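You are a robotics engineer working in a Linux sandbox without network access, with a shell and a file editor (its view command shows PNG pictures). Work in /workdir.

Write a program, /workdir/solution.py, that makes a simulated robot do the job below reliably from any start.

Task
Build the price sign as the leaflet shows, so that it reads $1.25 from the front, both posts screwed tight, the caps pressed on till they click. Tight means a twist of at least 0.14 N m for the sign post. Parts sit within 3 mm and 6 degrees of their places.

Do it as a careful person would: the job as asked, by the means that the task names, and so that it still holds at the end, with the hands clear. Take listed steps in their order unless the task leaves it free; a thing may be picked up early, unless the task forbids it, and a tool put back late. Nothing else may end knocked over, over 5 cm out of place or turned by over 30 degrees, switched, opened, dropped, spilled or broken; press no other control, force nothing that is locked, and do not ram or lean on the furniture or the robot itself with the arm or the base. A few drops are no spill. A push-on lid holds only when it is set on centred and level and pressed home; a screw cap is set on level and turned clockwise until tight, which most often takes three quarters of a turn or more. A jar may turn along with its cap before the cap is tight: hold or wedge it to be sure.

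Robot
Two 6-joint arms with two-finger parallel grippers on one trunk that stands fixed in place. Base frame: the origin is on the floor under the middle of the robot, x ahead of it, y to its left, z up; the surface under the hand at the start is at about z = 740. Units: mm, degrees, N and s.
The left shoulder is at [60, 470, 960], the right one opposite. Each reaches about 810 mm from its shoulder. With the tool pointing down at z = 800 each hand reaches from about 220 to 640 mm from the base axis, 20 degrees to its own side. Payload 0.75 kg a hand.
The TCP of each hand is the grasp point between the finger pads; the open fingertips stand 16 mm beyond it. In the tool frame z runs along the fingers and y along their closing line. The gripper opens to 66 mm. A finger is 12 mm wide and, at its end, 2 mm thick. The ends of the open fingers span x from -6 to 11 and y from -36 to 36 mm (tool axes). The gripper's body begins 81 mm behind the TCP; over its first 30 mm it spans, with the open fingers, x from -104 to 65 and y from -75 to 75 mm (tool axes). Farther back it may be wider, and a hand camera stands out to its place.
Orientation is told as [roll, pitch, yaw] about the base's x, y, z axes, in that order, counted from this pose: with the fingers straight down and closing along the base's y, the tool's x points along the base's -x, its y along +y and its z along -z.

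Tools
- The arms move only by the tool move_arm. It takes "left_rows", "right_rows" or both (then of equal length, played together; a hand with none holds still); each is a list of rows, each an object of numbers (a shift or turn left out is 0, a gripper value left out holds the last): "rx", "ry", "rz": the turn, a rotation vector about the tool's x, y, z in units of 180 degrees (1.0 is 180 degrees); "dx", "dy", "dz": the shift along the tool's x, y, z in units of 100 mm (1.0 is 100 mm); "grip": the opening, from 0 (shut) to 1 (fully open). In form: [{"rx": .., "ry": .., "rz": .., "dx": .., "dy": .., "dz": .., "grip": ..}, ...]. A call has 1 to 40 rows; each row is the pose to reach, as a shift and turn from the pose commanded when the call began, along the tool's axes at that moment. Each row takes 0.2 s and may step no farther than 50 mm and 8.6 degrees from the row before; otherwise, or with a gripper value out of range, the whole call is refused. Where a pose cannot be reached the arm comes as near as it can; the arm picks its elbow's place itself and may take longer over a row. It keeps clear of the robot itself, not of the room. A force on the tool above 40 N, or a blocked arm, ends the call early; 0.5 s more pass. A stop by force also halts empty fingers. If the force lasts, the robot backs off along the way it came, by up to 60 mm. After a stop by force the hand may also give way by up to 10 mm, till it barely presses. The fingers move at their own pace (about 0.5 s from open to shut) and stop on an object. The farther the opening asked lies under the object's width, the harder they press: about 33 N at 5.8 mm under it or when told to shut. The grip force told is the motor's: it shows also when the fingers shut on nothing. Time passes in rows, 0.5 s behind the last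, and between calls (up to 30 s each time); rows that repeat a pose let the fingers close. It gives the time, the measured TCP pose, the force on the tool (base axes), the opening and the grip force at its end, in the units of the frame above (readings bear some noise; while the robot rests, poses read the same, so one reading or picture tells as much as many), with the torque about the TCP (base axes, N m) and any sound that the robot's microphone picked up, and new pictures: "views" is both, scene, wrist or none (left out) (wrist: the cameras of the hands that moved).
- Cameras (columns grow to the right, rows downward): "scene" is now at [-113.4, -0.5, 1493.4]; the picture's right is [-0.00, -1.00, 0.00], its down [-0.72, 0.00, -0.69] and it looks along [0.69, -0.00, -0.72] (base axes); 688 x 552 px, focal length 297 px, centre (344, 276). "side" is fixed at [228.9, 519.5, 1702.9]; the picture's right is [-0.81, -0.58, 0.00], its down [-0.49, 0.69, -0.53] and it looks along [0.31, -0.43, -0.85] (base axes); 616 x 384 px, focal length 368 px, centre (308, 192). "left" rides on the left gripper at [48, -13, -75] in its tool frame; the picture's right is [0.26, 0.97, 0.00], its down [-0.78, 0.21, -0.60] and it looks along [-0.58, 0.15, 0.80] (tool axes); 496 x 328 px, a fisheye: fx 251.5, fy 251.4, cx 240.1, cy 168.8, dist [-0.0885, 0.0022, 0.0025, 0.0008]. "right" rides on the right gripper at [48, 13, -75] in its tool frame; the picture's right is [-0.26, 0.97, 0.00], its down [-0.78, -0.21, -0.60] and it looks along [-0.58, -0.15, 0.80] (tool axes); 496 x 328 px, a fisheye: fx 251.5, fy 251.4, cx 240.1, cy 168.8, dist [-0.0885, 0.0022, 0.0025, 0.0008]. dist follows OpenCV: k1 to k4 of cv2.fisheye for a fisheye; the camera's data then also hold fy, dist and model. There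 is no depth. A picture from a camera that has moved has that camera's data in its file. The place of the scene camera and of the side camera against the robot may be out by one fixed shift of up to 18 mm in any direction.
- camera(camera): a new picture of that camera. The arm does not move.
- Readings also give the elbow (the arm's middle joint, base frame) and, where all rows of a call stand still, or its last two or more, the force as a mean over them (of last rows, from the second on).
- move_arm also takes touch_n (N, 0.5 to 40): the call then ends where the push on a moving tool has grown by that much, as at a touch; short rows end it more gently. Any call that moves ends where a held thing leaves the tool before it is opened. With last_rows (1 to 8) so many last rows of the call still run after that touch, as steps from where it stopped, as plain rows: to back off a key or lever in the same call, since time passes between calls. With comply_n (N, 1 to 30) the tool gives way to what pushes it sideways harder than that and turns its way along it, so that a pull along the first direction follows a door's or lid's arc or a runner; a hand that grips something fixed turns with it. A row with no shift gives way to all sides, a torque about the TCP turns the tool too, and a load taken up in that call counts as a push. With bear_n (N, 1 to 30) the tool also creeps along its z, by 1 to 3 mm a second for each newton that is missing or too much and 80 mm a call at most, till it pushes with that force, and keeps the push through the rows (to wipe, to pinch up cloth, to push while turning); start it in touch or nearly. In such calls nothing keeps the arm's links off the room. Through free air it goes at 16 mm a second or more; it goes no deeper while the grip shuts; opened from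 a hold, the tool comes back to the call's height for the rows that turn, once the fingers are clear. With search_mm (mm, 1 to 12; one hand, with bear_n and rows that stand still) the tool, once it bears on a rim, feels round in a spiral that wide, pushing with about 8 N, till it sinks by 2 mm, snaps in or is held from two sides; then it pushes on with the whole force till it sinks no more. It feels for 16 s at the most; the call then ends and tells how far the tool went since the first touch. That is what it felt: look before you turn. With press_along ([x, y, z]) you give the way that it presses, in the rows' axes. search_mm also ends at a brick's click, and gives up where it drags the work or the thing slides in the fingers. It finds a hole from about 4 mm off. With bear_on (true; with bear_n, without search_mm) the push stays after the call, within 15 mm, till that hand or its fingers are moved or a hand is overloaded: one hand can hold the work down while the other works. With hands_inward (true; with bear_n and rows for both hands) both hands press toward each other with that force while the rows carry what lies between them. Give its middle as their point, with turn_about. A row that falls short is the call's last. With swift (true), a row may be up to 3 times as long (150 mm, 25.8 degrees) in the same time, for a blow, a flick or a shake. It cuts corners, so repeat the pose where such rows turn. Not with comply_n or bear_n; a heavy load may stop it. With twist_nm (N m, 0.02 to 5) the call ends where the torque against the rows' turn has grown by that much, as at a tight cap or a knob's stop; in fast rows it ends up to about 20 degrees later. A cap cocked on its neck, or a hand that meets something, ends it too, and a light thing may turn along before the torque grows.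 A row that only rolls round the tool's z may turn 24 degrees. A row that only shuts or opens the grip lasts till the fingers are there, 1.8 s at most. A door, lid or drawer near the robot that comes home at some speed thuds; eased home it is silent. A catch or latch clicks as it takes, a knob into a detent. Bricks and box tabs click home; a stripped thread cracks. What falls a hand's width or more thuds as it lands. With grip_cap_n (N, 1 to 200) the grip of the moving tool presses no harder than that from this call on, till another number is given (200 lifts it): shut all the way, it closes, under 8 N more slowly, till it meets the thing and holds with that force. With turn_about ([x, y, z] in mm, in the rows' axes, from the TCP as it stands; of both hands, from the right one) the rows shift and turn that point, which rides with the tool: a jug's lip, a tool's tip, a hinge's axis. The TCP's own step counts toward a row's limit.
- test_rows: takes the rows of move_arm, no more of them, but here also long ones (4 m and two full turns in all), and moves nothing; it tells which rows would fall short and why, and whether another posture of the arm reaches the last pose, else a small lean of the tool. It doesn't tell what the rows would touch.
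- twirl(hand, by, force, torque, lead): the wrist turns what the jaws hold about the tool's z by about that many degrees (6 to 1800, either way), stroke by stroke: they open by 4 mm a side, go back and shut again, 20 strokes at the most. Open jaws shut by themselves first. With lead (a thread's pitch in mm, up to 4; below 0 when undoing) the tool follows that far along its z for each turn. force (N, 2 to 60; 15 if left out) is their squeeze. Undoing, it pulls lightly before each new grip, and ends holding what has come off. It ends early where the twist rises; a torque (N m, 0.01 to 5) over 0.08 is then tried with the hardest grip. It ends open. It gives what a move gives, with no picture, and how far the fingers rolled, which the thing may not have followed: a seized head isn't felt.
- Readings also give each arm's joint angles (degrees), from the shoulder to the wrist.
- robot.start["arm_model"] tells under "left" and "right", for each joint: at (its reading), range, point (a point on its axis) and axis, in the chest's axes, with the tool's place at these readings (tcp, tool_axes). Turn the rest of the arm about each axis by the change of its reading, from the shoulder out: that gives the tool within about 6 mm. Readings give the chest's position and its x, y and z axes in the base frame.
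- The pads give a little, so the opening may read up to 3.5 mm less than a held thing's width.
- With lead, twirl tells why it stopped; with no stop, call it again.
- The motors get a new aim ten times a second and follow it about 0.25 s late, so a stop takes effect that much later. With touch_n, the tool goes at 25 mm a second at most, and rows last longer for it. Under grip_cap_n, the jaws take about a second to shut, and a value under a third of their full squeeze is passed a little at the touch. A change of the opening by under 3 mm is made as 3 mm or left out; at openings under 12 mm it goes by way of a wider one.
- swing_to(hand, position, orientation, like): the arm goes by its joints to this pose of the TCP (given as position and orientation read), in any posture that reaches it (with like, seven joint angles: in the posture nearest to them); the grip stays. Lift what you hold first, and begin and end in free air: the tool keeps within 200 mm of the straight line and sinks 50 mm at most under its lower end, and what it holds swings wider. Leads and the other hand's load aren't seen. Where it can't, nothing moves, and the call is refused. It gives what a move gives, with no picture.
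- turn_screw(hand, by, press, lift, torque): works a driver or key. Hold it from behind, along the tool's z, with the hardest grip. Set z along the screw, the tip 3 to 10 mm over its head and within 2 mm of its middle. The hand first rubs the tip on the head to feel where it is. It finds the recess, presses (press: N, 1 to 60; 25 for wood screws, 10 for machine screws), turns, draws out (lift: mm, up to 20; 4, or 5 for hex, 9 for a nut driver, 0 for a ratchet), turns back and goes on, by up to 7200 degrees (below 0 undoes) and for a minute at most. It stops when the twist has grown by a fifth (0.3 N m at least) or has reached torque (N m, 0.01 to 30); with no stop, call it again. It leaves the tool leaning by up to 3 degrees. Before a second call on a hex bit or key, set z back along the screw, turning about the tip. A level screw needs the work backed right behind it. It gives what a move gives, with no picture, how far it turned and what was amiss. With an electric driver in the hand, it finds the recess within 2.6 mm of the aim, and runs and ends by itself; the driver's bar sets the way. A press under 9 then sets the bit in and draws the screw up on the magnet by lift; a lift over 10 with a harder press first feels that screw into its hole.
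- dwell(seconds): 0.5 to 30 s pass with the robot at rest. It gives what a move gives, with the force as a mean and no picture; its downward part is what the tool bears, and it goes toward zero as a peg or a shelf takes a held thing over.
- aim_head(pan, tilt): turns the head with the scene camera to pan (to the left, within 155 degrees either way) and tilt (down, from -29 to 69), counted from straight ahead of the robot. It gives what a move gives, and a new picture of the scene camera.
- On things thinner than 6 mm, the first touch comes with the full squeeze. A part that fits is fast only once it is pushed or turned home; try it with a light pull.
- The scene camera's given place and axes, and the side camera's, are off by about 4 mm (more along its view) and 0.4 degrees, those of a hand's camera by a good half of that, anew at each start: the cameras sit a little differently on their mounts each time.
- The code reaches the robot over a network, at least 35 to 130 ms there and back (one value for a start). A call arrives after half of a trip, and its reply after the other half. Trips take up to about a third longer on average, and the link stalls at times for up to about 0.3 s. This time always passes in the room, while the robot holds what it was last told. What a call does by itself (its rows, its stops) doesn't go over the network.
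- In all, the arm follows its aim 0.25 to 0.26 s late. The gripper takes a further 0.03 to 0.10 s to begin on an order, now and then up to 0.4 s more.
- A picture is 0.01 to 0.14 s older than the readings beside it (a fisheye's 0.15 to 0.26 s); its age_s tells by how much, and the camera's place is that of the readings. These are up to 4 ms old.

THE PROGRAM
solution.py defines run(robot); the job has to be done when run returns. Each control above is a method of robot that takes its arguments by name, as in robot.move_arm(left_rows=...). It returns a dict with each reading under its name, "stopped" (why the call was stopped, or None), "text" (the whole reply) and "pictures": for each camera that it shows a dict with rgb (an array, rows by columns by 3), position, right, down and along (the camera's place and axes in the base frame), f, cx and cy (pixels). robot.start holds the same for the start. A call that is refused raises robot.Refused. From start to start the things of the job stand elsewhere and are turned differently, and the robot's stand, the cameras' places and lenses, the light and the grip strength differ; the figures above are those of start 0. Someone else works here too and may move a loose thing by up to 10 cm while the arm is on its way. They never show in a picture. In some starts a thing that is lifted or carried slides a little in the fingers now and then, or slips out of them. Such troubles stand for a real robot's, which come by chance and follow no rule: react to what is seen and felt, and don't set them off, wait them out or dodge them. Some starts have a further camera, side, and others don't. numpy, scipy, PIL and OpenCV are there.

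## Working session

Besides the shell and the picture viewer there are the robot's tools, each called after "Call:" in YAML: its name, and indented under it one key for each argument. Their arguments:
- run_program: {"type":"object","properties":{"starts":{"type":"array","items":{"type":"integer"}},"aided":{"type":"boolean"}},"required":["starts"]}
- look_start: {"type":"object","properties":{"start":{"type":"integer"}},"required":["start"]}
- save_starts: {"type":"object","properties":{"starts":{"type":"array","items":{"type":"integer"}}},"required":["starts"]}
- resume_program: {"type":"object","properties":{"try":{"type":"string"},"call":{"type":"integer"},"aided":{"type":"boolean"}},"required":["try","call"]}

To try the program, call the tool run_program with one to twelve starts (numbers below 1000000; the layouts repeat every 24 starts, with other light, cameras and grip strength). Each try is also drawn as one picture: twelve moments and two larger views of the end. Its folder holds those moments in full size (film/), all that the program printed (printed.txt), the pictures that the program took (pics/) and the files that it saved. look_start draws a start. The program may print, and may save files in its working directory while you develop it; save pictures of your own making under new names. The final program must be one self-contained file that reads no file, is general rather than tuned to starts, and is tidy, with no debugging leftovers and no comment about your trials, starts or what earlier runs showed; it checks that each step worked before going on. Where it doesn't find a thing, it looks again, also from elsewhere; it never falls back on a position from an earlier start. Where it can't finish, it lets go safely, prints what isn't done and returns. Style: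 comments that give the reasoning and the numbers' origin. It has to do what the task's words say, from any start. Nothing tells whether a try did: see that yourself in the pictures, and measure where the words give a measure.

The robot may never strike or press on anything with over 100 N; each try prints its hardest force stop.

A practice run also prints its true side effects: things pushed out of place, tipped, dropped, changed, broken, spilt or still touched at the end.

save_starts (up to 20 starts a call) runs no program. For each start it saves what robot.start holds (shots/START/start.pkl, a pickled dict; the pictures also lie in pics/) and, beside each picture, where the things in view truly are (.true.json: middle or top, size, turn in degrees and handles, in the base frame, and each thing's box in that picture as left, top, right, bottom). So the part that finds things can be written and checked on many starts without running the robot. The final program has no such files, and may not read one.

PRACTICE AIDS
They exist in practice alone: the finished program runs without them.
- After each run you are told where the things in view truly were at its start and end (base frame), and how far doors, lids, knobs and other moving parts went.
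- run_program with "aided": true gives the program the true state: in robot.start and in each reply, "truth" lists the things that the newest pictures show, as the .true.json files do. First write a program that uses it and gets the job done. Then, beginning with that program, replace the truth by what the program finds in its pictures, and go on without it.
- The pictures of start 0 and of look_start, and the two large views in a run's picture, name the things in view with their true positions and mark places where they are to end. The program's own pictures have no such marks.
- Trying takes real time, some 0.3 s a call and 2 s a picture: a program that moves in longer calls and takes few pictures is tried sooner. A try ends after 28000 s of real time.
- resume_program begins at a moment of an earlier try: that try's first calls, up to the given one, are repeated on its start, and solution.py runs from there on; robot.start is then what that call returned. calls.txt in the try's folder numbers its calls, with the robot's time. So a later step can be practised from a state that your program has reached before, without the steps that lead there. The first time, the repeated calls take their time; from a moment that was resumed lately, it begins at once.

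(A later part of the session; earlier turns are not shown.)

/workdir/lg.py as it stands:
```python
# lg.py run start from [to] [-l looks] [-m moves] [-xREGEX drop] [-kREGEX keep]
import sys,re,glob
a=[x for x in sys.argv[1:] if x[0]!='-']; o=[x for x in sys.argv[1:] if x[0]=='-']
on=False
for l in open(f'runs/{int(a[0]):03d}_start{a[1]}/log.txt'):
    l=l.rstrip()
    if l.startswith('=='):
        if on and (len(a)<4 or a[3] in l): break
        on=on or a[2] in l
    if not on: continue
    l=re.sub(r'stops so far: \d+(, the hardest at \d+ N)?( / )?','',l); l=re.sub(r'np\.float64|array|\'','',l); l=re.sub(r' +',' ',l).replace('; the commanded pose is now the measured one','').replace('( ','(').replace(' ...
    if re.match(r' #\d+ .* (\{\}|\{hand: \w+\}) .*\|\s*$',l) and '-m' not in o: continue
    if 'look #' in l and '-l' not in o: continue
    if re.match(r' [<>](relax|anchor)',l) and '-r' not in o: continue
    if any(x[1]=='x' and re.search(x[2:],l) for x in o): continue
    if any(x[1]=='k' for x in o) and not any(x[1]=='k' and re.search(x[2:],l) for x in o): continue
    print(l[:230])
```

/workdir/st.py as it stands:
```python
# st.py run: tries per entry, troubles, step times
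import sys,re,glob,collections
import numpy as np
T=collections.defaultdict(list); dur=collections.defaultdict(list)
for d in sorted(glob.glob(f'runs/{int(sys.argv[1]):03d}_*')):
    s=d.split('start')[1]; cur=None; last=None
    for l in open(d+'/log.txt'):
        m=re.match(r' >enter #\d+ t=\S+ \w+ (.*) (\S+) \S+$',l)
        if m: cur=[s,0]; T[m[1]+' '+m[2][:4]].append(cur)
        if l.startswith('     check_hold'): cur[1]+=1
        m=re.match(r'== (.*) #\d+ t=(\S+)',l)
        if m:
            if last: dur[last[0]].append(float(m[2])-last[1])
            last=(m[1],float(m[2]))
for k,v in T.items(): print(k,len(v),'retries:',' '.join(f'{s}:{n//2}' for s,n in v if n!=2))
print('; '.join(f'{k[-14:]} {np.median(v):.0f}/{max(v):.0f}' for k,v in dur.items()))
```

Call:
run_program:
  starts: [84,85,86,87,88,89,90,91,92,93,94,95]
  aided: false

```text
start 84: the program ran to its end; ended at 1412 s after 890 calls; force stops 0; side effects: none; picture: runs/022_start84/film.png
truly, at the start (base frame, mm): sign base middle [457.0, 70.0, 755.0], turned 177.0 degrees; tile rail middle [419.0, -272.0, 750.0], turned -64.0 degrees; five tile middle [588.0, -162.0, 780.0], turned -90.0 degrees; dollar tile middle [588.0, -266.0, 780.0], turned -90.0 degrees; point tile middle [588.0, -318.0, 780.0], turned -90.0 degrees; two tile middle [653.0, -188.0, 812.0], turned -90.0 degrees; one tile middle [653.0, -292.0, 812.0], turned -90.0 degrees; grooved rail middle [534.0, -259.0, 751.0], turned -86.0 degrees; red header card middle [660.0, 320.0, 786.0], turned -90.0 degrees; white foot card middle [616.0, 320.0, 767.0], turned -90.0 degrees; sign post middle [394.0, 259.0, 813.0], turned 57.0 degrees; sign post middle [559.0, 235.0, 813.0], turned 89.0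 degrees; post cap middle [379.0, 376.0, 751.0], turned 83.0 degrees; post cap middle [463.0, 457.0, 751.0], turned 114.0 degrees; divider middle [513.0, -635.0, 773.0], turned 0.0 degrees; divider middle [513.0, -595.0, 773.0], turned 0.0 degrees
truly, at the end (base frame, mm): sign base middle [345.0, 112.0, 755.0], turned -34.0 degrees; tile rail middle [349.0, 119.0, 806.0], turned 146.0 degrees; five tile middle [411.0, 77.0, 838.0], turned -34.0 degrees; dollar tile middle [288.0, 160.0, 838.0], turned -34.0 degrees; point tile middle [350.0, 119.0, 838.0], turned -34.0 degrees; two tile middle [376.0, 100.0, 838.0], turned -34.0 degrees; one tile middle [322.0, 137.0, 838.0], turned -34.0 degrees; grooved rail middle [350.0, 119.0, 880.0], turned 146.0 degrees; red header card middle [349.0, 119.0, 921.0], turned -34.0 degrees; white foot card middle [326.0, 86.0, 767.0], turned -34.0 degrees; sign post middle [442.0, 55.0, 829.0], turned -171.0 degrees; sign post middle [257.0, 182.0, 829.0], turned -166.0 degrees; post cap middle [442.0, 55.0, 903.0], turned 79.0 degrees; post cap middle [257.0, 182.0, 903.0], turned 50.0 degrees; divider middle [513.0, -515.0, 773.0], turned 0.0 degrees; divider middle [513.0, -555.0, 773.0], turned 0.0 degrees
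t=1412.2 screwing on the right post: the post is not where it was; screwing on the right post: the post ran into something

start 85: the program ran to its end; ended at 1282 s after 834 calls; force stops 1, the hardest at 40 N; side effects: none; picture: runs/022_start85/film.png
truly, at the start (base frame, mm): sign base middle [410.0, 70.0, 755.0], turned 80.0 degrees; tile rail middle [385.0, -264.0, 750.0], turned 73.0 degrees; five tile middle [588.0, -162.0, 780.0], turned -90.0 degrees; dollar tile middle [588.0, -266.0, 780.0], turned -90.0 degrees; point tile middle [588.0, -318.0, 780.0], turned -90.0 degrees; two tile middle [653.0, -188.0, 812.0], turned -90.0 degrees; one tile middle [653.0, -292.0, 812.0], turned -90.0 degrees; grooved rail middle [472.0, -224.0, 751.0], turned -94.0 degrees; red header card middle [660.0, 320.0, 786.0], turned -90.0 degrees; white foot card middle [616.0, 320.0, 767.0], turned -90.0 degrees; sign post middle [396.0, 251.0, 813.0], turned 71.0 degrees; sign post middle [552.0, 290.0, 813.0], turned 85.0 degrees; post cap middle [360.0, 302.0, 751.0], turned 114.0 degrees; post cap middle [583.0, 342.0, 751.0], turned 124.0 degrees
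truly, at the end (base frame, mm): sign base middle [354.0, 120.0, 755.0], turned -21.0 degrees; tile rail middle [356.0, 127.0, 806.0], turned -21.0 degrees; five tile middle [425.0, 100.0, 838.0], turned -20.0 degrees; dollar tile middle [287.0, 152.0, 838.0], turned -21.0 degrees; point tile middle [356.0, 127.0, 838.0], turned -21.0 degrees; two tile middle [387.0, 115.0, 838.0], turned -21.0 degrees; one tile middle [325.0, 138.0, 838.0], turned -21.0 degrees; grooved rail middle [357.0, 127.0, 880.0], turned 159.0 degrees; red header card middle [356.0, 127.0, 921.0], turned -21.0 degrees; white foot card middle [343.0, 90.0, 767.0], turned -21.0 degrees; sign post middle [462.0, 88.0, 829.0], turned -146.0 degrees; sign post middle [252.0, 167.0, 829.0], turned -150.0 degrees; post cap middle [462.0, 88.0, 903.0], turned 97.0 degrees; post cap middle [252.0, 167.0, 903.0], turned 72.0 degrees; divider middle [513.0, -515.0, 773.0], turned 0.0 degrees; divider middle [513.0, -555.0, 773.0], turned 0.0 degrees
t=1282.0

start 86: the program ran to its end; ended at 1231 s after 774 calls; force stops 0; side effects: none; picture: runs/022_start86/film.png
truly, at the start (base frame, mm): sign base middle [511.0, 88.0, 755.0], turned -9.0 degrees; tile rail middle [284.0, -102.0, 750.0], turned 95.0 degrees; five tile middle [588.0, -112.0, 780.0], turned -90.0 degrees; dollar tile middle [588.0, -216.0, 780.0], turned -90.0 degrees; point tile middle [588.0, -268.0, 780.0], turned -90.0 degrees; two tile middle [653.0, -138.0, 812.0], turned -90.0 degrees; one tile middle [653.0, -242.0, 812.0], turned -90.0 degrees; grooved rail middle [410.0, -192.0, 751.0], turned 66.0 degrees; red header card middle [660.0, 370.0, 786.0], turned -90.0 degrees; white foot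 card middle [616.0, 370.0, 767.0], turned -90.0 degrees; sign post middle [394.0, 253.0, 813.0], turned 88.0 degrees; sign post middle [463.0, 279.0, 813.0], turned 101.0 degrees; post cap middle [402.0, 379.0, 751.0], turned 94.0 degrees; post cap middle [388.0, 463.0, 751.0], turned -23.0 degrees; divider middle [513.0, -585.0, 773.0], turned 0.0 degrees; divider middle [513.0, -545.0, 773.0], turned 0.0 degrees
truly, at the end (base frame, mm): sign base middle [345.0, 118.0, 755.0], turned -22.0 degrees; tile rail middle [347.0, 125.0, 806.0], turned 158.0 degrees; five tile middle [416.0, 98.0, 838.0], turned -22.0 degrees; dollar tile middle [279.0, 152.0, 838.0], turned -22.0 degrees; point tile middle [347.0, 125.0, 838.0], turned -21.0 degrees; two tile middle [378.0, 113.0, 838.0], turned -22.0 degrees; one tile middle [317.0, 137.0, 838.0], turned -21.0 degrees; grooved rail middle [348.0, 125.0, 880.0], turned -22.0 degrees; red header card middle [348.0, 124.0, 921.0], turned -22.0 degrees; white foot card middle [333.0, 88.0, 767.0], turned -22.0 degrees; sign post middle [452.0, 84.0, 829.0], turned -128.0 degrees; sign post middle [244.0, 167.0, 829.0], turned -142.0 degrees; post cap middle [452.0, 84.0, 903.0], turned 43.0 degrees; post cap middle [244.0, 167.0, 903.0], turned -75.0 degrees; divider middle [513.0, -465.0, 773.0], turned 0.0 degrees; divider middle [513.0, -505.0, 773.0], turned 0.0 degrees
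t=1230.8 the right cap: the cap is not where it was

start 87: the program ran to its end; ended at 1390 s after 910 calls; force stops 0; side effects: none; picture: runs/022_start87/film.png
truly, at the start (base frame, mm): sign base middle [480.0, 81.0, 755.0], turned 142.0 degrees; tile rail middle [360.0, -223.0, 750.0], turned -29.0 degrees; five tile middle [588.0, -162.0, 780.0], turned -90.0 degrees; dollar tile middle [588.0, -266.0, 780.0], turned -90.0 degrees; point tile middle [588.0, -318.0, 780.0], turned -90.0 degrees; two tile middle [653.0, -188.0, 812.0], turned -90.0 degrees; one tile middle [653.0, -292.0, 812.0], turned -90.0 degrees; grooved rail middle [537.0, -186.0, 751.0], turned -94.0 degrees; red header card middle [660.0, 320.0, 786.0], turned -90.0 degrees; white foot card middle [616.0, 320.0, 767.0], turned -90.0 degrees; sign post middle [425.0, 255.0, 813.0], turned 88.0 degrees; sign post middle [494.0, 252.0, 813.0], turned 91.0 degrees; post cap middle [515.0, 421.0, 751.0], turned -140.0 degrees; post cap middle [360.0, 520.0, 751.0], turned 138.0 degrees; three tile middle [588.0, -214.0, 780.0], turned -90.0 degrees; seven tile middle [653.0, -240.0, 812.0], turned -90.0 degrees
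truly, at the end (base frame, mm): sign base middle [352.0, 120.0, 755.0], turned -28.0 degrees; tile rail middle [355.0, 126.0, 806.0], turned 152.0 degrees; five tile middle [420.0, 92.0, 838.0], turned -28.0 degrees; dollar tile middle [289.0, 160.0, 838.0], turned -28.0 degrees; point tile middle [355.0, 126.0, 838.0], turned -27.0 degrees; two tile middle [383.0, 111.0, 838.0], turned -28.0 degrees; one tile middle [325.0, 141.0, 838.0], turned -27.0 degrees; grooved rail middle [355.0, 126.0, 880.0], turned -28.0 degrees; red header card middle [354.0, 125.0, 921.0], turned -27.0 degrees; white foot card middle [336.0, 92.0, 767.0], turned -28.0 degrees; sign post middle [454.0, 75.0, 829.0], turned -109.0 degrees; sign post middle [256.0, 179.0, 829.0], turned -138.0 degrees; post cap middle [454.0, 75.0, 903.0], turned -78.0 degrees; post cap middle [256.0, 179.0, 903.0], turned 80.0 degrees; divider middle [513.0, -515.0, 773.0], turned 0.0 degrees; divider middle [513.0, -555.0, 773.0], turned 0.0 degrees
t=1390.2 the tile rail: the tile rail has slipped out

start 88: the program ran to its end; ended at 1344 s after 855 calls; force stops 0; side effects: none; picture: runs/022_start88/film.png
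truly, at the start (base frame, mm): sign base middle [398.0, 155.0, 755.0], turned 176.0 degrees; tile rail middle [448.0, -61.0, 750.0], turned 73.0 degrees; five tile middle [588.0, -162.0, 780.0], turned -90.0 degrees; dollar tile middle [588.0, -266.0, 780.0], turned -90.0 degrees; point tile middle [588.0, -318.0, 780.0], turned -90.0 degrees; two tile middle [653.0, -188.0, 812.0], turned -90.0 degrees; one tile middle [653.0, -292.0, 812.0], turned -90.0 degrees; grooved rail middle [515.0, -337.0, 751.0], turned 110.0 degrees; red header card middle [660.0, 320.0, 786.0], turned -90.0 degrees; white foot card middle [616.0, 320.0, 767.0], turned -90.0 degrees; sign post middle [422.0, 246.0, 813.0], turned 125.0 degrees; sign post middle [480.0, 342.0, 813.0], turned 86.0 degrees; post cap middle [580.0, 426.0, 751.0], turned -134.0 degrees; post cap middle [504.0, 472.0, 751.0], turned 71.0 degrees; three tile middle [588.0, -214.0, 780.0], turned -90.0 degrees; seven tile middle [653.0, -240.0, 812.0], turned -90.0 degrees
truly, at the end (base frame, mm): sign base middle [343.0, 111.0, 755.0], turned -24.0 degrees; tile rail middle [346.0, 118.0, 806.0], turned 156.0 degrees; five tile middle [414.0, 87.0, 838.0], turned -24.0 degrees; dollar tile middle [278.0, 147.0, 838.0], turned -24.0 degrees; point tile middle [345.0, 117.0, 838.0], turned -23.0 degrees; two tile middle [375.0, 105.0, 838.0], turned -24.0 degrees; one tile middle [315.0, 131.0, 838.0], turned -24.0 degrees; grooved rail middle [346.0, 118.0, 880.0], turned -24.0 degrees; red header card middle [347.0, 117.0, 921.0], turned -24.0 degrees; white foot card middle [330.0, 81.0, 767.0], turned -24.0 degrees; sign post middle [448.0, 72.0, 829.0], turned -47.0 degrees; sign post middle [244.0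, 164.0, 829.0], turned -143.0 degrees; post cap middle [448.0, 72.0, 903.0], turned -103.0 degrees; post cap middle [244.0, 164.0, 903.0], turned 16.0 degrees; divider middle [513.0, -515.0, 773.0], turned 0.0 degrees; divider middle [513.0, -555.0, 773.0], turned 0.0 degrees
t=1344.1 the right cap: the cap is not where it was

start 89: the program ran to its end; ended at 1259 s after 802 calls; force stops 0; side effects: none; picture: runs/022_start89/film.png
truly, at the start (base frame, mm): sign base middle [465.0, 43.0, 755.0], turned -77.0 degrees; tile rail middle [525.0, -290.0, 750.0], turned -79.0 degrees; five tile middle [588.0, -162.0, 780.0], turned -90.0 degrees; dollar tile middle [588.0, -266.0, 780.0], turned -90.0 degrees; point tile middle [588.0, -318.0, 780.0], turned -90.0 degrees; two tile middle [653.0, -188.0, 812.0], turned -90.0 degrees; one tile middle [653.0, -292.0, 812.0], turned -90.0 degrees; grooved rail middle [383.0, -227.0, 751.0], turned -57.0 degrees; red header card middle [660.0, 320.0, 786.0], turned -90.0 degrees; white foot card middle [616.0, 320.0, 767.0], turned -90.0 degrees; sign post middle [544.0, 294.0, 813.0], turned 121.0 degrees; sign post middle [538.0, 225.0, 813.0], turned 111.0 degrees; post cap middle [416.0, 313.0, 751.0], turned -178.0 degrees; post cap middle [505.0, 379.0, 751.0], turned -143.0 degrees; three tile middle [588.0, -214.0, 780.0], turned -90.0 degrees; seven tile middle [653.0, -240.0, 812.0], turned -90.0 degrees
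truly, at the end (base frame, mm): sign base middle [346.0, 127.0, 755.0], turned -27.0 degrees; tile rail middle [349.0, 133.0, 806.0], turned 153.0 degrees; five tile middle [414.0, 99.0, 838.0], turned -27.0 degrees; dollar tile middle [283.0, 166.0, 838.0], turned -27.0 degrees; point tile middle [349.0, 132.0, 838.0], turned -27.0 degrees; two tile middle [378.0, 118.0, 838.0], turned -27.0 degrees; one tile middle [319.0, 148.0, 838.0], turned -27.0 degrees; grooved rail middle [349.0, 133.0, 880.0], turned 153.0 degrees; red header card middle [349.0, 132.0, 921.0], turned -27.0 degrees; white foot card middle [330.0, 98.0, 767.0], turned -27.0 degrees; sign post middle [250.0, 185.0, 829.0], turned -109.0 degrees; sign post middle [449.0, 82.0, 829.0], turned -136.0 degrees; post cap middle [449.0, 82.0, 903.0], turned -176.0 degrees; post cap middle [250.0, 185.0, 903.0], turned 159.0 degrees; divider middle [513.0, -515.0, 773.0], turned 0.0 degrees; divider middle [513.0, -555.0, 773.0], turned 0.0 degrees
t=1258.9

start 90: the program ran to its end; ended at 504 s after 310 calls; force stops 0; side effects: none; picture: runs/022_start90/film.png
truly, at the start (base frame, mm): sign base middle [592.0, 65.0, 755.0], turned 113.0 degrees; tile rail middle [485.0, -279.0, 750.0], turned -76.0 degrees; five tile middle [588.0, -162.0, 780.0], turned -90.0 degrees; dollar tile middle [588.0, -266.0, 780.0], turned -90.0 degrees; point tile middle [588.0, -318.0, 780.0], turned -90.0 degrees; two tile middle [653.0, -188.0, 812.0], turned -90.0 degrees; one tile middle [653.0, -292.0, 812.0], turned -90.0 degrees; grooved rail middle [346.0, -134.0, 751.0], turned -106.0 degrees; red header card middle [660.0, 320.0, 786.0], turned -90.0 degrees; white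 foot card middle [616.0, 320.0, 767.0], turned -90.0 degrees; sign post middle [404.0, 183.0, 813.0], turned 123.0 degrees; sign post middle [417.0, 272.0, 813.0], turned 119.0 degrees; post cap middle [451.0, 353.0, 751.0], turned 106.0 degrees; post cap middle [394.0, 483.0, 751.0], turned -130.0 degrees; divider middle [513.0, -635.0, 773.0], turned 0.0 degrees; divider middle [513.0, -595.0, 773.0], turned 0.0 degrees
truly, at the end (base frame, mm): sign base middle [581.0, 109.0, 755.0], turned 111.0 degrees; tile rail middle [485.0, -279.0, 750.0], turned -76.0 degrees; five tile middle [588.0, -162.0, 780.0], turned -90.0 degrees; dollar tile middle [588.0, -266.0, 780.0], turned -90.0 degrees; point tile middle [588.0, -318.0, 780.0], turned -90.0 degrees; two tile middle [653.0, -188.0, 812.0], turned -90.0 degrees; one tile middle [653.0, -292.0, 812.0], turned -90.0 degrees; grooved rail middle [346.0, -134.0, 751.0], turned -106.0 degrees; red header card middle [660.0, 320.0, 786.0], turned -90.0 degrees; white foot card middle [616.0, 320.0, 767.0], turned -90.0 degrees; sign post middle [304.0, 164.0, 750.0], turned 99.0 degrees; sign post middle [417.0, 272.0, 813.0], turned 119.0 degrees; post cap middle [451.0, 353.0, 751.0], turned 106.0 degrees; post cap middle [394.0, 483.0, 751.0], turned -130.0 degrees; divider middle [513.0, -515.0, 773.0], turned 0.0 degrees; divider middle [513.0, -555.0, 773.0], turned 0.0 degrees
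t=504.4 bringing the base within reach: something is no longer where it was; bringing the base within reach: something is no longer where it was; bringing the base within reach: something is no longer where it was; bringing the base within reach: something is no longer where it was; bringing the base within reach: something is no longer where it was; bringing the base within reach: something is no longer where it was; FAILED bringing the base within reach

start 91: the program ran to its end; ended at 1388 s after 813 calls; force stops 0; side effects: none; picture: runs/022_start91/film.png
truly, at the start (base frame, mm): sign base middle [423.0, 99.0, 755.0], turned 164.0 degrees; tile rail middle [585.0, -61.0, 750.0], turned -8.0 degrees; five tile middle [588.0, -162.0, 780.0], turned -90.0 degrees; dollar tile middle [588.0, -266.0, 780.0], turned -90.0 degrees; point tile middle [588.0, -318.0, 780.0], turned -90.0 degrees; two tile middle [653.0, -188.0, 812.0], turned -90.0 degrees; one tile middle [653.0, -292.0, 812.0], turned -90.0 degrees; grooved rail middle [408.0, -171.0, 751.0], turned -91.0 degrees; red header card middle [660.0, 320.0, 786.0], turned -90.0 degrees; white foot card middle [616.0, 320.0, 767.0], turned -90.0 degrees; sign post middle [389.0, 253.0, 813.0], turned 80.0 degrees; sign post middle [380.0, 313.0, 813.0], turned 114.0 degrees; post cap middle [575.0, 319.0, 751.0], turned 66.0 degrees; post cap middle [600.0, 494.0, 751.0], turned 10.0 degrees; three tile middle [588.0, -214.0, 780.0], turned -90.0 degrees; seven tile middle [653.0, -240.0, 812.0], turned -90.0 degrees
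truly, at the end (base frame, mm): sign base middle [355.0, 121.0, 755.0], turned -22.0 degrees; tile rail middle [357.0, 128.0, 806.0], turned 158.0 degrees; five tile middle [426.0, 100.0, 838.0], turned -21.0 degrees; dollar tile middle [288.0, 155.0, 838.0], turned -21.0 degrees; point tile middle [357.0, 128.0, 838.0], turned -21.0 degrees; two tile middle [388.0, 116.0, 838.0], turned -22.0 degrees; one tile middle [327.0, 140.0, 838.0], turned -21.0 degrees; grooved rail middle [358.0, 128.0, 880.0], turned 158.0 degrees; red header card middle [358.0, 127.0, 921.0], turned -22.0 degrees; white foot card middle [343.0, 91.0, 767.0], turned -22.0 degrees; sign post middle [462.0, 87.0, 829.0], turned 111.0 degrees; sign post middle [254.0, 169.0, 829.0], turned -111.0 degrees; post cap middle [462.0, 87.0, 903.0], turned 45.0 degrees; post cap middle [254.0, 169.0, 903.0], turned -42.0 degrees; divider middle [513.0, -515.0, 773.0], turned 0.0 degrees; divider middle [513.0, -555.0, 773.0], turned 0.0 degrees
t=1388.3

start 92: the program ran to its end; ended at 1279 s after 805 calls; force stops 0; side effects: none; picture: runs/022_start92/film.png
truly, at the start (base frame, mm): sign base middle [407.0, 86.0, 755.0], turned 29.0 degrees; tile rail middle [357.0, -244.0, 750.0], turned 53.0 degrees; five tile middle [588.0, -162.0, 780.0], turned -90.0 degrees; dollar tile middle [588.0, -266.0, 780.0], turned -90.0 degrees; point tile middle [588.0, -318.0, 780.0], turned -90.0 degrees; two tile middle [653.0, -188.0, 812.0], turned -90.0 degrees; one tile middle [653.0, -292.0, 812.0], turned -90.0 degrees; grooved rail middle [504.0, -179.0, 751.0], turned -82.0 degrees; red header card middle [660.0, 320.0, 786.0], turned -90.0 degrees; white foot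 card middle [616.0, 320.0, 767.0], turned -90.0 degrees; sign post middle [511.0, 228.0, 813.0], turned 103.0 degrees; sign post middle [409.0, 233.0, 813.0], turned 74.0 degrees; post cap middle [427.0, 284.0, 751.0], turned 107.0 degrees; post cap middle [496.0, 302.0, 751.0], turned 127.0 degrees; three tile middle [588.0, -214.0, 780.0], turned -90.0 degrees; seven tile middle [653.0, -240.0, 812.0], turned -90.0 degrees
truly, at the end (base frame, mm): sign base middle [355.0, 107.0, 755.0], turned -21.0 degrees; tile rail middle [357.0, 114.0, 806.0], turned -21.0 degrees; five tile middle [426.0, 87.0, 838.0], turned -21.0 degrees; dollar tile middle [289.0, 140.0, 838.0], turned -21.0 degrees; point tile middle [357.0, 113.0, 838.0], turned -21.0 degrees; two tile middle [388.0, 102.0, 838.0], turned -21.0 degrees; one tile middle [326.0, 125.0, 838.0], turned -21.0 degrees; grooved rail middle [358.0, 114.0, 880.0], turned 159.0 degrees; red header card middle [358.0, 115.0, 921.0], turned -21.0 degrees; white foot card middle [344.0, 77.0, 767.0], turned -21.0 degrees; sign post middle [254.0, 154.0, 829.0], turned -125.0 degrees; sign post middle [463.0, 74.0, 829.0], turned -147.0 degrees; post cap middle [463.0, 74.0, 903.0], turned -124.0 degrees; post cap middle [254.0, 154.0, 903.0], turned 105.0 degrees; divider middle [513.0, -515.0, 773.0], turned 0.0 degrees; divider middle [513.0, -555.0, 773.0], turned 0.0 degrees
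t=1278.8

start 93: the program ran to its end; ended at 1378 s after 837 calls; force stops 0; side effects: none; picture: runs/022_start93/film.png
truly, at the start (base frame, mm): sign base middle [460.0, 68.0, 755.0], turned -128.0 degrees; tile rail middle [466.0, -277.0, 750.0], turned -94.0 degrees; five tile middle [588.0, -162.0, 780.0], turned -90.0 degrees; dollar tile middle [588.0, -266.0, 780.0], turned -90.0 degrees; point tile middle [588.0, -318.0, 780.0], turned -90.0 degrees; two tile middle [653.0, -188.0, 812.0], turned -90.0 degrees; one tile middle [653.0, -292.0, 812.0], turned -90.0 degrees; grooved rail middle [534.0, -256.0, 751.0], turned -94.0 degrees; red header card middle [660.0, 320.0, 786.0], turned -90.0 degrees; white foot card middle [616.0, 320.0, 767.0], turned -90.0 degrees; sign post middle [444.0, 263.0, 813.0], turned 87.0 degrees; sign post middle [512.0, 345.0, 813.0], turned 72.0 degrees; post cap middle [336.0, 231.0, 751.0], turned 86.0 degrees; post cap middle [392.0, 514.0, 751.0], turned 115.0 degrees; divider middle [513.0, -635.0, 773.0], turned 0.0 degrees; divider middle [513.0, -595.0, 773.0], turned 0.0 degrees
truly, at the end (base frame, mm): sign base middle [345.0, 121.0, 755.0], turned -30.0 degrees; tile rail middle [348.0, 128.0, 806.0], turned 150.0 degrees; five tile middle [412.0, 91.0, 838.0], turned -30.0 degrees; dollar tile middle [283.0, 164.0, 838.0], turned -30.0 degrees; point tile middle [347.0, 128.0, 838.0], turned -29.0 degrees; two tile middle [376.0, 112.0, 838.0], turned -30.0 degrees; one tile middle [319.0, 144.0, 838.0], turned -30.0 degrees; grooved rail middle [349.0, 128.0, 880.0], turned 150.0 degrees; red header card middle [348.0, 129.0, 921.0], turned -30.0 degrees; white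 foot card middle [329.0, 93.0, 767.0], turned -30.0 degrees; sign post middle [446.0, 72.0, 829.0], turned -131.0 degrees; sign post middle [251.0, 183.0, 829.0], turned -179.0 degrees; post cap middle [446.0, 72.0, 903.0], turned -34.0 degrees; post cap middle [251.0, 183.0, 903.0], turned 55.0 degrees; divider middle [513.0, -515.0, 773.0], turned 0.0 degrees; divider middle [513.0, -555.0, 773.0], turned 0.0 degrees
t=1377.9 bringing the base within reach: the base is not where it was; the tile rail: the tile rail is not where it was

start 94: the program ran to its end; ended at 1295 s after 807 calls; force stops 0; side effects: none; picture: runs/022_start94/film.png
truly, at the start (base frame, mm): sign base middle [467.0, 43.0, 755.0], turned 18.0 degrees; tile rail middle [369.0, -224.0, 750.0], turned 98.0 degrees; five tile middle [588.0, -162.0, 780.0], turned -90.0 degrees; dollar tile middle [588.0, -266.0, 780.0], turned -90.0 degrees; point tile middle [588.0, -318.0, 780.0], turned -90.0 degrees; two tile middle [653.0, -188.0, 812.0], turned -90.0 degrees; one tile middle [653.0, -292.0, 812.0], turned -90.0 degrees; grooved rail middle [484.0, -284.0, 751.0], turned 99.0 degrees; red header card middle [660.0, 320.0, 786.0], turned -90.0 degrees; white foot card middle [616.0, 320.0, 767.0], turned -90.0 degrees; sign post middle [583.0, 227.0, 813.0], turned 51.0 degrees; sign post middle [406.0, 259.0, 813.0], turned 97.0 degrees; post cap middle [571.0, 373.0, 751.0], turned 104.0 degrees; post cap middle [455.0, 431.0, 751.0], turned 56.0 degrees; divider middle [513.0, -635.0, 773.0], turned 0.0 degrees; slotted shelf base middle [565.0, -810.0, 748.0], turned -90.0 degrees
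truly, at the end (base frame, mm): sign base middle [347.0, 121.0, 755.0], turned -15.0 degrees; tile rail middle [349.0, 128.0, 806.0], turned -15.0 degrees; five tile middle [420.0, 109.0, 838.0], turned -15.0 degrees; dollar tile middle [277.0, 146.0, 838.0], turned -14.0 degrees; point tile middle [348.0, 128.0, 838.0], turned -15.0 degrees; two tile middle [380.0, 119.0, 838.0], turned -15.0 degrees; one tile middle [317.0, 136.0, 838.0], turned -15.0 degrees; grooved rail middle [349.0, 128.0, 880.0], turned -15.0 degrees; red header card middle [349.0, 128.0, 921.0], turned -15.0 degrees; white foot card middle [339.0, 89.0, 767.0], turned -15.0 degrees; sign post middle [241.0, 157.0, 829.0], turned 78.0 degrees; sign post middle [457.0, 99.0, 829.0], turned -126.0 degrees; post cap middle [241.0, 157.0, 903.0], turned 30.0 degrees; post cap middle [457.0, 99.0, 903.0], turned 12.0 degrees; divider middle [513.0, -515.0, 773.0], turned 0.0 degrees; divider middle [513.0, -555.0, 773.0], turned 0.0 degrees
t=1294.8 the tile rail: the tile rail is not where it was

start 95: the program ran to its end; ended at 1244 s after 772 calls; force stops 0; side effects: none; picture: runs/022_start95/film.png
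truly, at the start (base frame, mm): sign base middle [379.0, 70.0, 755.0], turned -51.0 degrees; tile rail middle [684.0, -351.0, 750.0], turned 7.0 degrees; five tile middle [588.0, -112.0, 780.0], turned -90.0 degrees; dollar tile middle [588.0, -216.0, 780.0], turned -90.0 degrees; point tile middle [588.0, -268.0, 780.0], turned -90.0 degrees; two tile middle [653.0, -138.0, 812.0], turned -90.0 degrees; one tile middle [653.0, -242.0, 812.0], turned -90.0 degrees; grooved rail middle [539.0, -145.0, 751.0], turned 85.0 degrees; red header card middle [660.0, 370.0, 786.0], turned -90.0 degrees; white foot card middle [616.0, 370.0, 767.0], turned -90.0 degrees; sign post middle [483.0, 288.0, 813.0], turned 113.0 degrees; sign post middle [352.0, 301.0, 813.0], turned 59.0 degrees; post cap middle [449.0, 453.0, 751.0], turned 33.0 degrees; post cap middle [577.0, 503.0, 751.0], turned -69.0 degrees; three tile middle [588.0, -164.0, 780.0], turned -90.0 degrees; seven tile middle [653.0, -190.0, 812.0], turned -90.0 degrees
truly, at the end (base frame, mm): sign base middle [339.0, 121.0, 755.0], turned -36.0 degrees; tile rail middle [343.0, 128.0, 806.0], turned 145.0 degrees; five tile middle [403.0, 84.0, 838.0], turned -35.0 degrees; dollar tile middle [283.0, 170.0, 838.0], turned -36.0 degrees; point tile middle [343.0, 127.0, 838.0], turned -35.0 degrees; two tile middle [369.0, 109.0, 838.0], turned -35.0 degrees; one tile middle [316.0, 147.0, 838.0], turned -35.0 degrees; grooved rail middle [344.0, 127.0, 880.0], turned 144.0 degrees; red header card middle [343.0, 126.0, 921.0], turned -36.0 degrees; white foot card middle [320.0, 95.0, 767.0], turned -35.0 degrees; sign post middle [253.0, 192.0, 829.0], turned -114.0 degrees; sign post middle [435.0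, 62.0, 829.0], turned -159.0 degrees; post cap middle [435.0, 62.0, 903.0], turned -4.0 degrees; post cap middle [253.0, 192.0, 903.0], turned -135.0 degrees; divider middle [513.0, -465.0, 773.0], turned 0.0 degrees; divider middle [513.0, -505.0, 773.0], turned 0.0 degrees
t=1243.7
```

```bash
cd /workdir; python st.py 22; grep -H '^!!' runs/022_*/log.txt | cut -c6-220
```

```text
post 13.8 22 retries: 84:4 84:2 85:1 86:1 87:1 89:1
tile rail 106. 11 retries: 87:1
tile rail 74.0 11 retries: 
tile 14.0 44 retries: 84:1 84:2 84:1 85:1 85:1 85:2 87:1 87:2 88:1 88:1 89:2 89:1 91:1 92:2 92:2 92:2 93:1 93:2 93:1 94:1 94:2 94:1 95:1 95:1
point tile 14.0 11 retries: 85:1 86:1 87:2 88:1 89:2 92:1 93:2 94:1
grooved rail 32.0 11 retries: 89:1 94:1
cap 10.0 22 retries: 84:1 85:1 85:1 86:2 88:1 88:2 89:1 92:1 92:1 93:3 93:2
header card 11.0 11 retries: 84:1 86:1 87:2 88:2 89:1 92:1
foot card 11.0 11 retries: 84:1 85:1 86:1 89:2 93:1 94:2 95:1
ding the parts 42/52; e within reach 123/460; the right post 165/220;  the left post 141/196; the right post 28/32;  the left post 26/29; the tile rail 99/148; l within reach 41/53; the tile '$' 61/85; the tile '1' 57/90; the tile '.' 56/68; the tile '2' 53/59; the tile '5' 49/56; e grooved rail 57/85; the right cap 63/83; the left cap 56/64; he header card 67/80; header upright 6/39; the foot card 62/67;  at the header 6/33
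022_start84/log.txt:!! #131 t=210.3 screwing on the right post: the post is not where it was @ mount_post fetch_for fetch take check_hold confirm
022_start84/log.txt:!! #143 t=266.0 screwing on the right post: the post ran into something @ mount_post bring
022_start86/log.txt:!! #579 t=955.1 the right cap: the cap is not where it was @ press_cap fetch_for fetch take close_in confirm
022_start87/log.txt:!! #415 t=658.9 the tile rail: the tile rail has slipped out @ hang_rail fetch_for fetch take check_hold
022_start88/log.txt:!! #662 t=1053.7 the right cap: the cap is not where it was @ press_cap fetch_for fetch take close_in confirm
022_start90/log.txt:!! #82 t=130.0 bringing the base within reach: something is no longer where it was @ <lambda> place_base
022_start90/log.txt:!! #129 t=209.9 bringing the base within reach: something is no longer where it was @ <lambda> place_base
022_start90/log.txt:!! #174 t=283.7 bringing the base within reach: something is no longer where it was @ <lambda> place_base
022_start90/log.txt:!! #219 t=356.3 bringing the base within reach: something is no longer where it was @ <lambda> place_base
022_start90/log.txt:!! #264 t=428.2 bringing the base within reach: something is no longer where it was @ <lambda> place_base
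022_start90/log.txt:!! #309 t=500.8 bringing the base within reach: something is no longer where it was @ <lambda> place_base
022_start93/log.txt:!! #51 t=86.5 bringing the base within reach: the base is not where it was @ <lambda> place_base pull confirm
022_start93/log.txt:!! #307 t=532.9 the tile rail: the tile rail is not where it was @ hang_rail fetch_for fetch relocate take close_in confirm
022_start94/log.txt:!! #305 t=527.5 the tile rail: the tile rail is not where it was @ hang_rail fetch_for fetch relocate take close_in confirm
```

```bash
cd /workdir && python lg.py 22 90 "finding" "zzz" -l | cut -c1-200 | head -75
```

```text
== finding the parts #0 t=0 cpu=1
 <search #6 t=4.9 (rack, True, est [634.6 -242.9 764.5])
 <search #6 t=4.9 (stand, True, est [650.1 323. 747.4])
 <search #6 t=4.9 (base, True, est [602.9 64.3 754.5])
 <search #6 t=4.9 (tile rail, True, est [497.3 -283.3 750.1])
 <search #6 t=4.9 (grooved rail, True, est [357.4 -137.3 751.2])
 <search #6 t=4.9 (cap, True, est [401.5 486.4 751. ])
 <search #6 t=4.9 (cap, True, est [459.6 355. 751. ])
 <search #6 t=4.9 (post, True, est [425.7 273.3 813. ])
 <search #6 t=4.9 (post, True, est [413.4 183.3 813. ])
 >peer #6 t=4.9 [425.61 273.27 740. ]
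 look #9 l: post 0.80/91 d12.6, post 0.90/44 d3.3, cap 0.80/20 d0.9, cap 0.95/19 d1.0
 >peer #9 t=22.0 [410.63 181.99 740.01]
 look #12 l: cap 0.95/20 d1.5, cap 1.00/10 d0.4, post 0.83/91 d0.6, post 0.78/92 d0.5
 >peer #12 t=25.3 [597.97 -242.85 740. ]
 look #15 r: rack 0.91/535 d25.1, Trail 0.98/298 d1.4, Grail 0.96/133 d1.0, tile 0.81/50 d0.6, tile 0.88/46 d0.2, tile 0.99/41 d0.2, tile 0.85/47 d0.2, tile 0.99/42 d0.1, tile 0.95/45 d0.3, pt 0.89/33
 >peer #15 t=29.3 [644.52 322.58 740. ]
 look #18 l: stand 0.99/285 d5.3, base 0.80/157 d1.5, head 0.96/124 d0.4, foot 0.99/62 d0.3, cap 0.71/21 d2.0, cap 0.67/18 d0.8
 >peer #18 t=33.7 [624.97 -240.99 740. ]
 look #21 r: rack 0.96/480 d0.4, Trail 0.96/293 d0.4, Grail 0.91/76 d0.2, tile 0.94/23 d0.1, tile 0.97/42 d0.1, tile 0.98/39 d0.1, tile 0.95/43 d0.0, tile 0.99/44 d0.1, tile 0.94/42 d0.0, pt 0.96/30 d
 >peer #21 t=37.0 [624.99 -190.7 740. ]
 look #24 r: rack 0.93/565 d1.2, base 0.77/109 d0.8, Trail 0.97/192 d0.5, Grail 0.98/40 d0.6, tile 0.91/42 d0.6, tile 0.81/44 d0.2, tile 0.90/45 d0.2, tile 0.97/49 d0.1, tile 0.97/47 d0.1, pt 0.90/37 
 <read_tiles #24 t=41.2 {.: ((78.0), (0.0)), $: ((26.0), (0.0)), 2: ((-52.0), (65.0)), 1: ((52.0), (65.0)), 5: ((-78.0), (-0.0))}
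== bringing the base within reach #24 t=41.2 cpu=20
 >pull #24 t=41.2 (1, ([597.31, 65.63, 112.91]), ([352.55, 97.12, -19.95]), 34)
 look #27 l: stand 0.96/278 d2.7, base 0.87/196 d1.9, head 0.93/93 d0.4, foot 0.97/44 d1.2, cap 1.00/12 d0.2, cap 1.00/28 d0.9, post 0.91/102 d0.3, post 0.86/33 d0.4
 look #30 l: stand 0.90/189 d0.5, base 0.83/192 d0.4, head 0.85/73 d0.2, foot 0.92/31 d0.3, cap 1.00/17 d0.5, cap 1.00/25 d0.0, post 0.92/115 d0.3
 <clasp #33 t=57.2 (stud, 7.2, 32.4)
 look #44 l: stand 0.92/223 d1.0, base 0.85/188 d12.3, head 0.89/81 d0.2, cap 1.00/16 d0.3
 <pull #44 t=70.3 (True, ([638.52, 52.69, 101.05]))
 >pull #44 t=70.3 (1, ([638.52, 52.69, 101.05]), ([359.01, 103.29, -17.88]), 31)
 look #47 l: stand 0.97/248 d0.9, base 0.88/225 d1.2, head 0.90/20 d0.1, foot 0.97/72 d0.4
 look #50 l: stand 0.98/247 d0.6, base 0.85/188 d0.3, head 0.96/28 d0.1, foot 1.00/68 d0.3
 <clasp #54 t=84.9 (stud, 7.2, 33.0)
 look #62 l: stand 0.96/325 d0.4, base 0.87/218 d5.5, rack 0.78/18 d0.7, head 0.97/73 d0.2, foot 0.94/75 d0.2
 <pull #62 t=93.7 (True, ([653.52, 45.32, 96.97]))
 >pull #62 t=93.7 (0, ([653.52, 45.32, 96.97]), ([356.54, 95.21, -12.8 ]), 30)
 <pull #62 t=93.7 (False, ([653.52, 45.32, 96.97]))
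 >pull #62 t=93.7 (1, ([653.52, 45.32, 96.97]), ([357.34, 101.71, -17.07]), 38)
 look #65 l: stand 0.96/244 d0.8, base 0.81/201 d0.6, head 0.92/75 d0.3, foot 0.92/25 d0.1
 look #68 l: stand 0.93/194 d0.5, base 0.84/202 d0.3, head 1.00/19 d0.1, foot 0.96/36 d0.1
 <clasp #70 t=114.9 (stud, 7.2, 33.0)
 look #82 l: stand 0.93/255 d0.9, base 0.81/205 d5.2, head 0.85/77 d0.1, foot 0.99/43 d0.4, cap 1.00/11 d0.3, cap 1.00/27 d0.1, post 0.93/123 d0.3, post 0.04/52 d0.1
 <pull #82 t=130.0 (True, ([587.74, 112.41, 110.99]))
!! #82 t=130.0 bringing the base within reach: something is no longer where it was @ <lambda> place_base
 >get_clear #82 t=130.0 [(post, ([410., 184., 740.]))]
 look #85 l: stand 0.93/244 d0.4, base 0.86/179 d0.3, head 0.86/82 d0.1, foot 0.98/41 d0.3, cap 1.00/18 d0.3, cap 1.00/19 d0.1, post 0.85/122 d0.3
 look #86 r: rack 0.94/571 d0.4, base 0.81/123 d1.8, Trail 0.98/202 d0.3, Grail 0.93/39 d0.2, tile 0.98/47 d0.1, tile 0.79/45 d0.3, tile 0.92/46 d0.1, tile 0.84/46 d0.1, tile 0.89/45 d0.1, tile 0.93/4
 <search #86 t=134.0 (post, False, )
 <search #86 t=134.0 (post, False, )
 <search #89 t=143.3 (post, False, )
 >peer #89 t=143.3 [409.97 183.63 740. ]
 look #92 l: cap 1.00/19 d1.0, post 0.86/89 d0.3
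 <search #92 t=147.9 (post, False, )
 >peer #92 t=147.9 [360. 100. 740.]
 look #95 l: cap 1.00/17 d0.8
 <search #95 t=152.2 (post, False, )
 >peer #95 t=152.2 [360. 300. 740.]
 look #98 l: cap 0.90/21 d0.1, cap 1.00/20 d0.1, post 0.92/84 d0.4
 <search #98 t=157.2 (post, False, )
 >peer #98 t=157.2 [540. 100. 740.]
 look #101 l: stand 0.95/105 d0.5, base 0.89/189 d1.5, head 0.83/28 d0.2, Grail 0.96/141 d0.7, foot 0.92/20 d0.0, cap 0.88/16 d0.3, cap 0.94/16 d0.2, post 0.69/89 d0.5
 <search #101 t=162.4 (post, False, )
 >peer #101 t=162.4 [540. 300. 740.]
 look #104 l: stand 0.84/241 d1.2, base 0.97/37 d0.7, head 0.77/96 d0.3, foot 0.96/42 d0.3, cap 0.70/20 d0.2, cap 0.90/21 d0.2, post 0.71/76 d0.5
 <search #104 t=167.0 (post, False, )
 >peer #104 t=167.0 [409.97 183.63 740. ]
 look #107 l: Grail 0.93/16 d1.4, post 0.89/79 d1.3, base 0.80/96 d0.5
 <search #107 t=172.5 (post, False, )
 >peer #107 t=172.5 [360. -100. 740.]
 look #110 r: rack 0.95/117 d1.0, Trail 0.96/195 d0.4, Grail 0.98/219 d0.2, pt 0.94/30 d0.1
 <search #110 t=177.5 (post, False, )
 >peer #110 t=177.5 [540. -100. 740.]
 look #113 r: rack 0.94/301 d0.6, Trail 0.98/263 d0.1, Grail 0.97/135 d0.1, tile 0.95/38 d0.3, tile 0.98/35 d0.3, tile 0.94/40 d0.1, tile 0.90/15 d0.0, pt 0.90/17 d0.1
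 <search #113 t=181.8 (post, False, )
```

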